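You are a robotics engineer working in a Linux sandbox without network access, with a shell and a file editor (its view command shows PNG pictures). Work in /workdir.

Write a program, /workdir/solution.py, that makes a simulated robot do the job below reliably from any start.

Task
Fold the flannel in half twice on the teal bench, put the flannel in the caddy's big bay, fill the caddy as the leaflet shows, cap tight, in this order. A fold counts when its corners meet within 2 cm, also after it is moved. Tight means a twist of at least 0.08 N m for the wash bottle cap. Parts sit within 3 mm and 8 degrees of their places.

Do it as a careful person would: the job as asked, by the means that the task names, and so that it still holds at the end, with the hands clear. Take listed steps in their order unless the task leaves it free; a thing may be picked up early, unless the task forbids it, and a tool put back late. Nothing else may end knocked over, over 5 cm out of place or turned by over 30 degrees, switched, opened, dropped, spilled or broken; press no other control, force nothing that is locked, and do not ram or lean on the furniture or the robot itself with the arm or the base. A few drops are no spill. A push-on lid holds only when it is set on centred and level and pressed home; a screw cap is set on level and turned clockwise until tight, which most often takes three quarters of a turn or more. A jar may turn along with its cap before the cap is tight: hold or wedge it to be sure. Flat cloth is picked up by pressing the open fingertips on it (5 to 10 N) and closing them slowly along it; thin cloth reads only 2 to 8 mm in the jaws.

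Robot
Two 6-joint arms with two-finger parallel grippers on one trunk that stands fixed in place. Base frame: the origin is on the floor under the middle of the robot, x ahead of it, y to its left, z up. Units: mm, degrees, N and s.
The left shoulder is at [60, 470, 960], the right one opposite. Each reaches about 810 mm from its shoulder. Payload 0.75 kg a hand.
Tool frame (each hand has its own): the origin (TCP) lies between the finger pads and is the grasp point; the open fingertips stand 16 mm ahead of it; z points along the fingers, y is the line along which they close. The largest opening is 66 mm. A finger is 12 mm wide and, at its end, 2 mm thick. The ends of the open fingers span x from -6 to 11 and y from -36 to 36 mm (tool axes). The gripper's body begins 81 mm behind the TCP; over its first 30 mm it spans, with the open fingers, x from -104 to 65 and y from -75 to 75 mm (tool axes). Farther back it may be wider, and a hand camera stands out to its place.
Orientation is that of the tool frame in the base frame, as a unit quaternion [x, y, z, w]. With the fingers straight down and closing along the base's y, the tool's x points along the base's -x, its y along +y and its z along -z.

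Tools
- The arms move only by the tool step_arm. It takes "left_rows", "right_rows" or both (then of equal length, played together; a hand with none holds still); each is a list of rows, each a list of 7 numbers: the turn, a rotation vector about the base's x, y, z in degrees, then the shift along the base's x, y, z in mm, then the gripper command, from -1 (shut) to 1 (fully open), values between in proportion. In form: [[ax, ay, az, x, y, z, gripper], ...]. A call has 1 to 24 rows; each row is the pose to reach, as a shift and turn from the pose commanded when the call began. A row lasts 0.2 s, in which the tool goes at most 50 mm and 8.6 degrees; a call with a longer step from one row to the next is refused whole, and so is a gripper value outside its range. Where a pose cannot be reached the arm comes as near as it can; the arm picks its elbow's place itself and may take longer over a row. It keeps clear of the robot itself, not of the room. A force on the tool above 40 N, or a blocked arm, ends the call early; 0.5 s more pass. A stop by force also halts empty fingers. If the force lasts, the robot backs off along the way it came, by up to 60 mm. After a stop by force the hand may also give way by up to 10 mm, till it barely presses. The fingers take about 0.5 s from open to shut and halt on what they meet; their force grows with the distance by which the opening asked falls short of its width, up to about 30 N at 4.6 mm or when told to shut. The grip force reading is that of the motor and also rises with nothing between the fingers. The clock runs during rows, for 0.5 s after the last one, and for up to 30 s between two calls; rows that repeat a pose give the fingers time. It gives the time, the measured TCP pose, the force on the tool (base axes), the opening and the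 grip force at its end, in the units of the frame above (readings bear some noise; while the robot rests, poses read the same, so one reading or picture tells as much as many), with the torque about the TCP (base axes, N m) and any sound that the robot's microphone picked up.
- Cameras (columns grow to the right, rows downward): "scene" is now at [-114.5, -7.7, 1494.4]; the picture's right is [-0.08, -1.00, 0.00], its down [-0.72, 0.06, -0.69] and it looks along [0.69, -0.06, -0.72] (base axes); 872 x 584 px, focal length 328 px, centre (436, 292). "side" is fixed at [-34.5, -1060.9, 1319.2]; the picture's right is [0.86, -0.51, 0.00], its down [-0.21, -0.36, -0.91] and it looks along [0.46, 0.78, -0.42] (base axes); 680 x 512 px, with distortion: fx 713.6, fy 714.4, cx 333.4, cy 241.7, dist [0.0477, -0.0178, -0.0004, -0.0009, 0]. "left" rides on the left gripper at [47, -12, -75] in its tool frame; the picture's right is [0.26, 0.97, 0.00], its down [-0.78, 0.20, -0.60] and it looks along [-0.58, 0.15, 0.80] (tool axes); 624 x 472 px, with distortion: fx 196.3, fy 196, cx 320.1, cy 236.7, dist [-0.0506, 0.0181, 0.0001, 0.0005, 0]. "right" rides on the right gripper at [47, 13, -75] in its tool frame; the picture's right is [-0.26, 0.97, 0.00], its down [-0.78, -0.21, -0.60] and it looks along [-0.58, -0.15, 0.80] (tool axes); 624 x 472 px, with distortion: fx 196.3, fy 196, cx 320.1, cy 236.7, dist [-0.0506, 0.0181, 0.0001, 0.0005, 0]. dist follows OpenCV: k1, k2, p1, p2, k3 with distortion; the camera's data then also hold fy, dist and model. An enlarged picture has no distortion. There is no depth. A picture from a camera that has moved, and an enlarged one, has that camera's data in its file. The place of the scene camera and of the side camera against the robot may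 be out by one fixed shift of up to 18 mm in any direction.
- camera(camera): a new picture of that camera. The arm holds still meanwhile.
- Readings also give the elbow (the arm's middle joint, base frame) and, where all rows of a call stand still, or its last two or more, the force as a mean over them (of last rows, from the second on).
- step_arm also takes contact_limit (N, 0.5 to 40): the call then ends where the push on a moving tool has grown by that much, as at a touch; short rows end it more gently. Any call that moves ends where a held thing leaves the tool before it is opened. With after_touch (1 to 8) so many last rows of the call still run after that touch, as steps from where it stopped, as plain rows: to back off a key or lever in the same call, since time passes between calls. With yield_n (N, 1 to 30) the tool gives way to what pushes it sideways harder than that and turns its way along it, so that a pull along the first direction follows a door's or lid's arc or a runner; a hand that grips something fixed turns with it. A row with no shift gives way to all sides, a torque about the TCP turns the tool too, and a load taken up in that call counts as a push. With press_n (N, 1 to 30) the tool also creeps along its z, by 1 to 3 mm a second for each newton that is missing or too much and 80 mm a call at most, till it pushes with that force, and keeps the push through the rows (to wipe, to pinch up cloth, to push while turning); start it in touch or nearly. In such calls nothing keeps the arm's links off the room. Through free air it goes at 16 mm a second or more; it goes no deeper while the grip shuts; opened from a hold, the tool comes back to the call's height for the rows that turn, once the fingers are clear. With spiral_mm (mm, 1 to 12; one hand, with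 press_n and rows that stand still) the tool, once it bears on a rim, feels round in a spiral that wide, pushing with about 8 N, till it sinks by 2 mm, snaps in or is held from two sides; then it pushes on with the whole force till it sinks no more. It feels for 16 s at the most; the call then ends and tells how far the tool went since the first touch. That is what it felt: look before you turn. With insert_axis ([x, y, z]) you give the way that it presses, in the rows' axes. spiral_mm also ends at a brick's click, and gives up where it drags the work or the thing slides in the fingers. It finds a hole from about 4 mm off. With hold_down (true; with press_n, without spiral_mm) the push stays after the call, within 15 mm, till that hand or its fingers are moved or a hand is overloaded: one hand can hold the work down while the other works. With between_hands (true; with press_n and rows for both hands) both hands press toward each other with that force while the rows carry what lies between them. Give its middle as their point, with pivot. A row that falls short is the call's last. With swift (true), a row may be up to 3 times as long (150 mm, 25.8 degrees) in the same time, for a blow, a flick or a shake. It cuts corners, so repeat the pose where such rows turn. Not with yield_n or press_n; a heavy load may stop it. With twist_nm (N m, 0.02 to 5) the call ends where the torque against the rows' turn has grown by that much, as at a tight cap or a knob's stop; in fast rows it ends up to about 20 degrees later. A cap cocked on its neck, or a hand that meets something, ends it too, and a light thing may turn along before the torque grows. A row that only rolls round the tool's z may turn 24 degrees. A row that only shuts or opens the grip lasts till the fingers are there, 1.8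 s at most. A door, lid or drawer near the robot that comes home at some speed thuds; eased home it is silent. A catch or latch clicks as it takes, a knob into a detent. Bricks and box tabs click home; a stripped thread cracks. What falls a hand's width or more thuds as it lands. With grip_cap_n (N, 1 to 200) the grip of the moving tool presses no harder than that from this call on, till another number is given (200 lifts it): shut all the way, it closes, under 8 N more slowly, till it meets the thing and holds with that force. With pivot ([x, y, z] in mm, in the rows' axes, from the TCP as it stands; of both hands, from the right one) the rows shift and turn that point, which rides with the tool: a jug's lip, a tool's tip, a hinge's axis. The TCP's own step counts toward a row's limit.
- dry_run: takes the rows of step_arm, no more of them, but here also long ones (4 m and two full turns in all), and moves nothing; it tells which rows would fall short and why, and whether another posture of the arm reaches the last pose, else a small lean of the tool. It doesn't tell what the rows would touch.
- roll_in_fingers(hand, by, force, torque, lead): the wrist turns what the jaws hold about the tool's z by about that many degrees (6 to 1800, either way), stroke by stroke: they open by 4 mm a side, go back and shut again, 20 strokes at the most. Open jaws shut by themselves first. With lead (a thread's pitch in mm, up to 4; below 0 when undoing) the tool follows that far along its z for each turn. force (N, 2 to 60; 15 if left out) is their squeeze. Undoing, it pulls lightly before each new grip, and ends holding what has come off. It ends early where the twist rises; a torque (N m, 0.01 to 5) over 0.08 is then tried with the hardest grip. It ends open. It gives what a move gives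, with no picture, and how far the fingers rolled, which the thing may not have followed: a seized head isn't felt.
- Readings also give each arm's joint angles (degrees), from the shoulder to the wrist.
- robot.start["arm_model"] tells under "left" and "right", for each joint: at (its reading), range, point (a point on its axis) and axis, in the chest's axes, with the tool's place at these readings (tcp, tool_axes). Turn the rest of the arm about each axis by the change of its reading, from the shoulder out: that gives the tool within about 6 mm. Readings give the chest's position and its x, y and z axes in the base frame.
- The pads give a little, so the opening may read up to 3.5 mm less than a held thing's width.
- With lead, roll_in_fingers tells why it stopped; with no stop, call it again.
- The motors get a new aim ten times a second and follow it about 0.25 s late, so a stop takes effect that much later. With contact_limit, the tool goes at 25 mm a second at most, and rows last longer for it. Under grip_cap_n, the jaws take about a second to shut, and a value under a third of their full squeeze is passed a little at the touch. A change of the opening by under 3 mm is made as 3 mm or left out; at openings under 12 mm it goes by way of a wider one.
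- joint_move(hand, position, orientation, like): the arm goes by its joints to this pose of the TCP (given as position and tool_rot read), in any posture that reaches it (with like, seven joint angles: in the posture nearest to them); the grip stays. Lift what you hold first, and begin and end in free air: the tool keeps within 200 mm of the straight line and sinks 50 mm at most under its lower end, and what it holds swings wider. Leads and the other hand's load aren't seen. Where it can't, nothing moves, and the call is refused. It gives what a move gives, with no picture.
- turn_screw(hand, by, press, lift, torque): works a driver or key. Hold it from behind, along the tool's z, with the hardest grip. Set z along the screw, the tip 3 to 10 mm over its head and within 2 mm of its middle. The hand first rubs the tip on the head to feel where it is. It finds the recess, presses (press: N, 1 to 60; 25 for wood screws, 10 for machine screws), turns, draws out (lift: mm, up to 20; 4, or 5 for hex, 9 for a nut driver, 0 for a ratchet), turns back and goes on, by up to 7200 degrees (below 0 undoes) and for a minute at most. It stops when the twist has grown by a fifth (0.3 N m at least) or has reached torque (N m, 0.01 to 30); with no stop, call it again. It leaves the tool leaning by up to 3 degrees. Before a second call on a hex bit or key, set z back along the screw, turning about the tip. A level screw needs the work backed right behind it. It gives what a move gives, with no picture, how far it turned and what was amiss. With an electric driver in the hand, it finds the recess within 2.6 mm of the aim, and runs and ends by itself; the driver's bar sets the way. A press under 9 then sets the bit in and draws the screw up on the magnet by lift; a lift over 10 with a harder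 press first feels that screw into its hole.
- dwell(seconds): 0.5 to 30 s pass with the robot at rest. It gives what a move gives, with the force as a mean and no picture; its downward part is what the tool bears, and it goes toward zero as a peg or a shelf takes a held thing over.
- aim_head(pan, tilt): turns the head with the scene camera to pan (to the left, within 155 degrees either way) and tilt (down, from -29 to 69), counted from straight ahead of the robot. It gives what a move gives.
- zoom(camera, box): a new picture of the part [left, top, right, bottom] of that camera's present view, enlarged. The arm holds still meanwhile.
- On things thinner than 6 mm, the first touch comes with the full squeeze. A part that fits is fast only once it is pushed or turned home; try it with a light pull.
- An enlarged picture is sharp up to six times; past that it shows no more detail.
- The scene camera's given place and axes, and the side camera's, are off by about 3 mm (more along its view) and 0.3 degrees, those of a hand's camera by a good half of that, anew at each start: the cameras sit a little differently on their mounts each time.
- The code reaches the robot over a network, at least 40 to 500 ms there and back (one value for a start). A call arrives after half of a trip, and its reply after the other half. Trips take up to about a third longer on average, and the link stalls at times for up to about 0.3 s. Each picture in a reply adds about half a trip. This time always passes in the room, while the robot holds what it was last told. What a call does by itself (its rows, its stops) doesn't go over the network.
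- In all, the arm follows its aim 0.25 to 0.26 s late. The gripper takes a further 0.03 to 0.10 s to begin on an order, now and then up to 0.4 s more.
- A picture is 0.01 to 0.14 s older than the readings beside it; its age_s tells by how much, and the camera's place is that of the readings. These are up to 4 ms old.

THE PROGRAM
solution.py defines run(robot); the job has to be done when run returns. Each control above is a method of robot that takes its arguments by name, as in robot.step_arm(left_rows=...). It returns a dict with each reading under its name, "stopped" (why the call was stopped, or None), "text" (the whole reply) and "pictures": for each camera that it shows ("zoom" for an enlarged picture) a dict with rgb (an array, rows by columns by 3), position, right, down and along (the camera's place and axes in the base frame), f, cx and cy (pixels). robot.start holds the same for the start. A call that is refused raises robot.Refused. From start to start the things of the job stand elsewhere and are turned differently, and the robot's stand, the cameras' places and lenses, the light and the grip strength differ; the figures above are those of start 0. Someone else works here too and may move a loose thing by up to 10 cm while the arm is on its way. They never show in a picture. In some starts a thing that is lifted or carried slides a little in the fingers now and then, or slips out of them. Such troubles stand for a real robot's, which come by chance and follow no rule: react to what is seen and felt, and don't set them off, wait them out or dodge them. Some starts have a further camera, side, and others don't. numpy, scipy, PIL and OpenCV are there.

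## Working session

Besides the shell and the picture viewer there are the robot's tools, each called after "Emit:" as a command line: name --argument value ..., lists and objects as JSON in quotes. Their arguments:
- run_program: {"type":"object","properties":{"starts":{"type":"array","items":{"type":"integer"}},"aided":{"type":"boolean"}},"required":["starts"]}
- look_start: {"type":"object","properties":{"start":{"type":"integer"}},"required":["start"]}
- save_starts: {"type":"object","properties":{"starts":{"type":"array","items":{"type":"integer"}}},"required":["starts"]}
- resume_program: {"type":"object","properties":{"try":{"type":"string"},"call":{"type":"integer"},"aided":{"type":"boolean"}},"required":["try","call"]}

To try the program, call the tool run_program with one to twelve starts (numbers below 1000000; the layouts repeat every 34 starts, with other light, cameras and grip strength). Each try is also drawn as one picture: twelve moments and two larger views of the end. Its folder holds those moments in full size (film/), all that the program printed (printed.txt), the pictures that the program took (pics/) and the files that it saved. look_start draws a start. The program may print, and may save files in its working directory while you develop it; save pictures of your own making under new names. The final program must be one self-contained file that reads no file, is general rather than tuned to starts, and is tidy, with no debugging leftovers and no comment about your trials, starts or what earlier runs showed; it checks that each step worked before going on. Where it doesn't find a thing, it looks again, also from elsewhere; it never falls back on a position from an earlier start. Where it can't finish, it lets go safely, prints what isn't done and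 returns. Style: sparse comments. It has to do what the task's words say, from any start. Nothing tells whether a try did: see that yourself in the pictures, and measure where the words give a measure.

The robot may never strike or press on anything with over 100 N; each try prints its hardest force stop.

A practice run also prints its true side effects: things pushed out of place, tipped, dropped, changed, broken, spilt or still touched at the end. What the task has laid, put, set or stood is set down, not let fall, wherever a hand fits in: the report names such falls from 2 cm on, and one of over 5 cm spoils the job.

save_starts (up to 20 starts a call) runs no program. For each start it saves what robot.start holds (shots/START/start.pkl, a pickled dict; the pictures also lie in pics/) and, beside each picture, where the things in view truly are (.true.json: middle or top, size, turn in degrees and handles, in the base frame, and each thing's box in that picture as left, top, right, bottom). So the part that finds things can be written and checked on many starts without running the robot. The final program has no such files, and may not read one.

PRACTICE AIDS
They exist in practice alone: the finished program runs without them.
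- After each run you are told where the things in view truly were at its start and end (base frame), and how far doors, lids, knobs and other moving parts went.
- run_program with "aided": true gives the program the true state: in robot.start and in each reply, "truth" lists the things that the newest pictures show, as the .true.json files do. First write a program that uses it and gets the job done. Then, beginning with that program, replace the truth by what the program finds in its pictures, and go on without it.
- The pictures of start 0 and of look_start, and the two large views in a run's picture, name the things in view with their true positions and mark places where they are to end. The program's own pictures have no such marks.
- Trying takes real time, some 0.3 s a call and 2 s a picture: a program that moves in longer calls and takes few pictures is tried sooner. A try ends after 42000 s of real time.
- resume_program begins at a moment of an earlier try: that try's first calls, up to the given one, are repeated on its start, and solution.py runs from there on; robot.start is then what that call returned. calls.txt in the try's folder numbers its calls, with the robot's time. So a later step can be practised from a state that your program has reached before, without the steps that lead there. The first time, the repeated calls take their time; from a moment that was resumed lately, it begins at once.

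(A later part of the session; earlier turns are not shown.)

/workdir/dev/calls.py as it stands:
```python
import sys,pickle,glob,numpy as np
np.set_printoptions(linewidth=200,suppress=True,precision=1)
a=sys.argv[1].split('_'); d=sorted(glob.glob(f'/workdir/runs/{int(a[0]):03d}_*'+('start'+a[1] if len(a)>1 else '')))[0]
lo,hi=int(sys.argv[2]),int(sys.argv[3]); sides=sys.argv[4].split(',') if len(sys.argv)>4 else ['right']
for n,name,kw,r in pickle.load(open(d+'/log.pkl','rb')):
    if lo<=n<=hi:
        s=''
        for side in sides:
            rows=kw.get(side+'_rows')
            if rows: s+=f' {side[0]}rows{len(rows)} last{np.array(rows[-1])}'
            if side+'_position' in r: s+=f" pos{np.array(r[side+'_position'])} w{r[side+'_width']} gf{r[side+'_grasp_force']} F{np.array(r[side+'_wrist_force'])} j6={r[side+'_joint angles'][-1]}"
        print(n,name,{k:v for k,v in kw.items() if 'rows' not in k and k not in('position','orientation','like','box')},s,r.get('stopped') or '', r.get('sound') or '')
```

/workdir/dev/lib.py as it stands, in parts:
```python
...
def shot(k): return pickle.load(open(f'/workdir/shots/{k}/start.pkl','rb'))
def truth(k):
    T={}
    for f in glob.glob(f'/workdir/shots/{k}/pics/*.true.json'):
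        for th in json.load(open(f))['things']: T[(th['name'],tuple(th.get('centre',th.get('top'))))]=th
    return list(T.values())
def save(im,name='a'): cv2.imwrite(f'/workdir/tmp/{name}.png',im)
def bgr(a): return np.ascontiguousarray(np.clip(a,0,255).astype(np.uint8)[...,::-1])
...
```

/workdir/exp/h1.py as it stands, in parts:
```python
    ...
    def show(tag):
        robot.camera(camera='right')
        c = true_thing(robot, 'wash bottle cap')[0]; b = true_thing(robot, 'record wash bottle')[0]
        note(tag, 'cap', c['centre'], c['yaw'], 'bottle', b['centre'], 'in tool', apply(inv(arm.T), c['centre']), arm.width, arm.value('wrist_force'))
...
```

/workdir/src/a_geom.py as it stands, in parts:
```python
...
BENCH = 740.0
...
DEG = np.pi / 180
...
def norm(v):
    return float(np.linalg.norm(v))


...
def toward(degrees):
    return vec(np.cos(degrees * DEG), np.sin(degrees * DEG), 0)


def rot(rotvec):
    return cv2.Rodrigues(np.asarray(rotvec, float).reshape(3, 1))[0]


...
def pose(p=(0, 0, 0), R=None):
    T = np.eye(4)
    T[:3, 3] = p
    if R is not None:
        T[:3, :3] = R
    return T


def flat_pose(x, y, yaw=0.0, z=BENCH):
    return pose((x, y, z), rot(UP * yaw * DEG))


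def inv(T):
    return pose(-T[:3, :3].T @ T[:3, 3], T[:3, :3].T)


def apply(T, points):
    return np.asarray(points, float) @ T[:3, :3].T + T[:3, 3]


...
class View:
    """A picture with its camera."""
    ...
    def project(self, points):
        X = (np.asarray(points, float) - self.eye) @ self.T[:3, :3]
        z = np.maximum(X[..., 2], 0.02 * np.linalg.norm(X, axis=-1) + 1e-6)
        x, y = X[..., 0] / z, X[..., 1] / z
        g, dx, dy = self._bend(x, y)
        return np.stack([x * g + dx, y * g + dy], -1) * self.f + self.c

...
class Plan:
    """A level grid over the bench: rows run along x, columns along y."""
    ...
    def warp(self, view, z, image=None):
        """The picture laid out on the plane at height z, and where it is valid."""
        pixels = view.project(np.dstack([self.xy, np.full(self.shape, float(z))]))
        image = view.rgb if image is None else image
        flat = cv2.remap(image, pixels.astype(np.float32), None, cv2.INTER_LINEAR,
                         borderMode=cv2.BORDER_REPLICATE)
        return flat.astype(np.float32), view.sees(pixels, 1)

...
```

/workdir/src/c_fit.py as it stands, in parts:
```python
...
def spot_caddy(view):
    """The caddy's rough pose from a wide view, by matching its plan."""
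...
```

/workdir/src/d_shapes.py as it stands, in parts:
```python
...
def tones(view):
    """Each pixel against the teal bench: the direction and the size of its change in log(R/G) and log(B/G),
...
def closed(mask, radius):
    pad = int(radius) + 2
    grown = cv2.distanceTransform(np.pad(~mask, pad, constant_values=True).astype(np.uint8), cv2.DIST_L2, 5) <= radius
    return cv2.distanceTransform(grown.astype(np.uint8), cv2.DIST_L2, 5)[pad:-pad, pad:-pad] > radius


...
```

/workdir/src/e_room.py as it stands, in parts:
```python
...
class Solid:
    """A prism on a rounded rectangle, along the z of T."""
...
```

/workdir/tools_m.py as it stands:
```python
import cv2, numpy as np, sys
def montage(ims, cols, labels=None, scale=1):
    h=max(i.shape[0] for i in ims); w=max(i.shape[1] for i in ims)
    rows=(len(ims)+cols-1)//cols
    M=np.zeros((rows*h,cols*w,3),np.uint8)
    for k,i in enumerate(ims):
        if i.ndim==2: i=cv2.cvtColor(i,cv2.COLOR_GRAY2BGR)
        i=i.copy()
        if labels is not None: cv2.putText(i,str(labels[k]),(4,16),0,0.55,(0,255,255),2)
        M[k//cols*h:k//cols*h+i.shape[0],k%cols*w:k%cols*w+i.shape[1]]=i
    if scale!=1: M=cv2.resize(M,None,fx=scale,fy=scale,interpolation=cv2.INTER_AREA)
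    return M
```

Emit:
resume_program --try "040_start33" --call 192 --aided true

```text
start 33: the program ran to its end; ended at 320 s after 21 calls; force stops 0; side effects: none; picture: runs/041_start33/film.png
truly, at the start (base frame, mm): flannel middle [458.0, 272.0, 741.0], its own corners [[298.0, 426.0, 741.0], [304.0, 124.0, 741.0], [608.0, 124.0, 741.0], [602.0, 426.0, 743.0]], 100% lying open; teal bench top [570.0, 130.0, 740.0], turned -90.0 degrees; caddy's big bay top [501.0, -20.0, 748.0], turned -90.0 degrees; velvet record brush middle [648.0, -177.0, 758.0], turned -85.0 degrees; record wash bottle middle [312.0, -208.0, 780.0], turned -135.0 degrees; record weight middle [326.0, -303.0, 758.0], turned 83.0 degrees; spindle adapter middle [425.0, -211.0, 749.0], turned 179.0 degrees; spindle adapter middle [617.0, -344.0, 749.0], turned 86.0 degrees; stylus brush middle [510.0, -267.0, 760.0], turned -5.0 degrees; wash bottle cap middle [409.0, -330.0, 749.0], turned -178.0 degrees; record care caddy middle [435.0, -20.0, 761.0], turned -90.0 degrees; brush stand middle [545.0, -185.0, 749.0], turned 180.0 degrees
truly, at the end (base frame, mm): flannel middle [458.0, 272.0, 741.0], its own corners [[298.0, 426.0, 741.0], [304.0, 124.0, 741.0], [608.0, 124.0, 741.0], [602.0, 426.0, 743.0]], 100% lying open; teal bench top [570.0, 130.0, 740.0], turned -90.0 degrees; caddy's big bay top [502.0, -20.0, 748.0], turned -90.0 degrees; velvet record brush middle [306.0, 15.0, 772.0], turned -90.0 degrees; record wash bottle middle [308.0, -85.0, 794.0], turned -90.0 degrees; record weight middle [367.0, 39.0, 772.0], turned 113.0 degrees; spindle adapter middle [368.0, -24.0, 781.0], turned -151.0 degrees; spindle adapter middle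 [367.0, -24.0, 763.0], turned 133.0 degrees; stylus brush middle [373.0, -85.0, 774.0], turned 11.0 degrees; wash bottle cap middle [308.0, -85.0, 830.0], turned -90.0 degrees; record care caddy middle [435.0, -20.0, 761.0], turned -90.0 degrees; brush stand middle [545.0, -185.0, 749.0], turned 180.0 degrees
```

```bash
cd /workdir && cat runs/041_start33/notes.txt
```

```text
[169 303s] start cap [314.0, -80.0, 832.0] -90.00 bottle [311.0, -82.0, 796.0] in tool [4.62 8.67 8.71] 42.00 [ 3.9  7.5 -3.8]
[171 304s] 30 cap [309.0, -85.0, 831.0] -90.00 bottle [309.0, -84.0, 795.0] in tool [4.09 2.71 9.81] 30.20 [ 2.1  4.3 -2.7]
[173 306s] shut 4N cap [308.0, -86.0, 831.0] -90.00 bottle [308.0, -85.0, 795.0] in tool [ 3.99  1.29 10.02] 26.00 [1.5 3.6 0.7]
[175 307s] 42 slow cap [314.0, -81.0, 832.0] -90.00 bottle [311.0, -83.0, 796.0] in tool [4.39 9.04 9.08] 42.00 [ 2.6  5.4 -3.6]
[179 312s] rolled back 40 at 30 cap [308.0, -85.0, 830.0] -90.00 bottle [308.0, -85.0, 794.0] in tool [ 2.67  3.86 12.61] 42.00 [-3.9 -1.9 -0.1]
[183 316s] down 3 cap [308.0, -85.0, 830.0] -90.00 bottle [308.0, -85.0, 794.0] in tool [2.67 4.18 8.82] 42.00 [0.3 1.3 1.1]
[187 319s] down 6 cap [308.0, -85.0, 830.0] -90.00 bottle [308.0, -85.0, 794.0] in tool [2.23 2.91 9.49] 42.00 [-3.8 -4.4  0. ]
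[189 320s] 54 cap [308.0, -85.0, 830.0] -90.00 bottle [308.0, -85.0, 794.0] in tool [2.78 1.79 9.37] 53.80 [-2.3 -2.2  1.1]
[189 320s] END wall 35.32 cpu 0.67
```

```bash
cd /workdir
cat > dev/leaf.py <<'EOF'
from lib import *
ims=[];labs=[]
for k in (7,9,33,2,15,20,26,30):
    s=shot(k); v=View(s['pictures']['scene']); T=truth(k)
    c=[t for t in T if t['name']=='record care caddy'][0]['centre']
    plan=Plan((c[0]+100,c[1]-400),(c[0]+500,c[1]+400),2.0)
    flat,valid=plan.warp(v,BENCH)
    im=bgr(flat)
    for y in range(-400,401,100): cv2.line(im,(int((y+400)/2),0),(int((y+400)/2),8),(0,0,255),1)
    for x in range(100,501,50): cv2.line(im,(0,int((x-100)/2)),(8,int((x-100)/2)),(0,0,255),1)
    ims.append(np.ascontiguousarray(im[::-1,::-1])); labs.append(f'{k} {c[:2]}')
save(montage(ims,4,labs,1.0))
# extents of parts relative to caddy
R={}
for k in range(34):
    T=truth(k); c=np.array([t for t in T if t['name']=='record care caddy'][0]['centre'])
    for t in T:
        if 'centre' in t and t['name']!='flannel': R.setdefault(t['name'],[]).append(np.array(t['centre'])-c)
for n,a in R.items(): a=np.array(a); print(n,a.min(0)[:2],a.max(0)[:2])
EOF
cd dev && python3 leaf.py
```

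```text
velvet record brush [-193. -348.] [ 226. -144.]
record wash bottle [-195. -381.] [ 278. -144.]
record weight [-148. -352.] [ 270. -156.]
spindle adapter [-161. -389.] [ 261. -141.]
stylus brush [-180. -361.] [309. -72.]
wash bottle cap [-190. -375.] [ 285. -130.]
record care caddy [0. 0.] [0. 0.]
brush stand [ 110. -165.] [ 110. -165.]
leaflet [298.  54.] [331. 158.]
```

View /workdir/tmp/a.png

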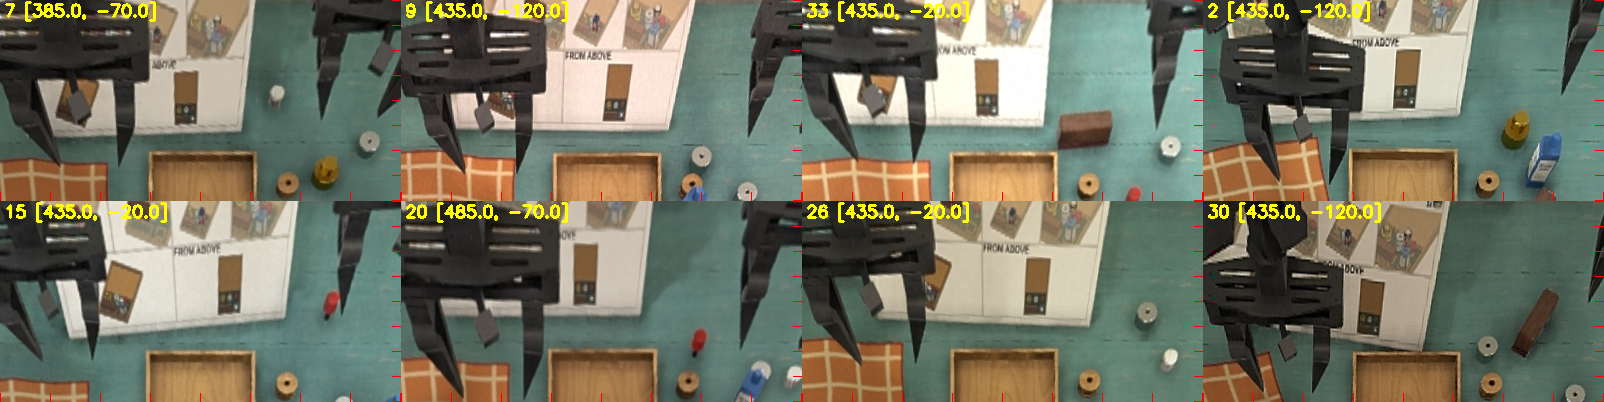

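```bash
cd /workdir/dev && python3 - <<'EOF'
from lib import *
for k in range(34):
    T=truth(k); c=np.array([t for t in T if t['name']=='record care caddy'][0]['centre'])
    l=[t for t in T if t['name']=='leaflet']
    if k<2: print(l)
    if l:
        l=l[0]; L=flat_pose(*l['centre'][:2],l['yaw'])
        near=min(((norm((np.array(t['centre'])-l['centre'])[:2]),t['name'],apply(inv(L),t['centre'])[:2]) for t in T if 'centre' in t and t['name'] not in('leaflet','flannel','record care caddy','brush stand')),key=lambda a:a[0])
        print(k,np.array(l['centre'])-c,l['yaw'],l.get('size'),near[1:])
EOF
```

```text
[]
[]
13 [298.  83. 112.] -87.0 [420.0, 193.0, 265.0] ('spindle adapter', array([266.69, -51.03]))
15 [326.  54. 112.] -85.0 [420.0, 193.0, 265.0] ('stylus brush', array([293.41, -99.95]))
19 [310. 130. 112.] -87.0 [420.0, 193.0, 265.0] ('record weight', array([336.71, -90.75]))
24 [331. 146. 112.] -98.0 [420.0, 193.0, 265.0] ('record wash bottle', array([ 319.52, -103.54]))
30 [314. 158. 112.] -100.0 [420.0, 193.0, 265.0] ('spindle adapter', array([334.12, -75.12]))
```

View /workdir/start0/pics/000_side.png

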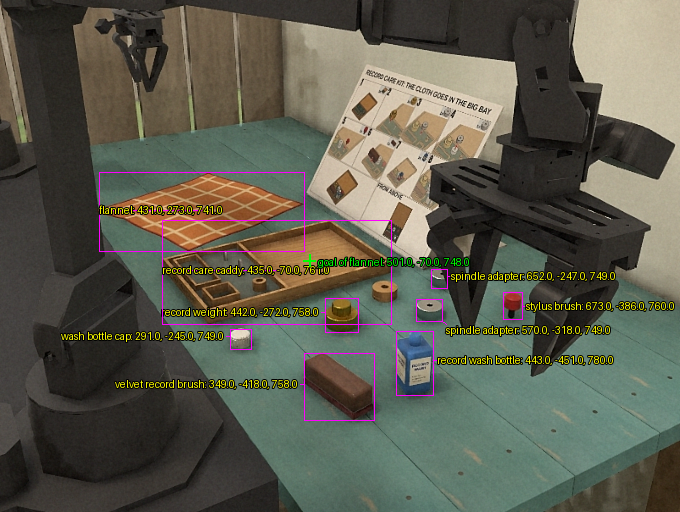

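```bash
cd /workdir && cat >> src/e_room.py <<'EOF'


def spot_leaflet(view, caddy):
    """The leaflet that leans behind the caddy, as a solid; None if it does not show."""
    plan = Plan(caddy[:2, 3] + (170, -300), caddy[:2, 3] + (400, 300), 3.0)
    _, strength, light = (plan.warp(view, BENCH, tone)[0] for tone in tones(view))
    white = ndimage.binary_opening(closed((light > 0.2) & (strength > 0.12) & (strength < 0.45), 2), iterations=2)
    labels, count = ndimage.label(white)
    sizes = ndimage.sum(white, labels, range(count + 1))
    if sizes.max() < 1000:
        return None
    points = plan.xy[labels == sizes.argmax()]
    foot = np.array([points[points[:, 1] == y].min(0) for y in np.unique(points[:, 1])])
    lines = [(np.sum(np.abs(foot @ toward(yaw)[:2] - near) < 4), yaw, near) for yaw in range(-20, 21)
             for near in [np.percentile(foot @ toward(yaw)[:2], 15) + 1]]
    _, yaw, near = max(lines)
    turn = flat_pose(0, 0, yaw)
    local = points @ turn[:2, :2]
    end = local[local[:, 0] < near + 20, 1].min()
    return Solid(turn @ pose((near - 3, end + 210, 0), rot((0, 27 * DEG, 0))) @ pose((90, 0, 0)), 90, 214, 0, 310)
EOF
cat > dev/leaf.py <<'EOF'
from lib import *
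ims=[];labs=[]
for k in range(34):
    s=shot(k); v=View(s['pictures']['scene']); T=truth(k)
    c=[t for t in T if t['name']=='record care caddy'][0]['centre']
    score,rough=spot_caddy(v)
    S=spot_leaflet(v,rough)
    im=bgr(v.rgb)
    if S is not None:
        T0=inv(S.back); P=apply(T0,[(-90,-214,0),(-90,214,0),(-90,214,310),(-90,-214,310)])
        cv2.polylines(im,[v.project(P).round().astype(np.int32)],True,(0,0,255),1)
    ims.append(cv2.resize(im[40:300,230:620],None,fx=.7,fy=.7,interpolation=cv2.INTER_AREA)); labs.append(f'{k}')
save(montage(ims,7,labs,1.0))
EOF
cd dev && python3 leaf.py
```

```text
(no output)
```

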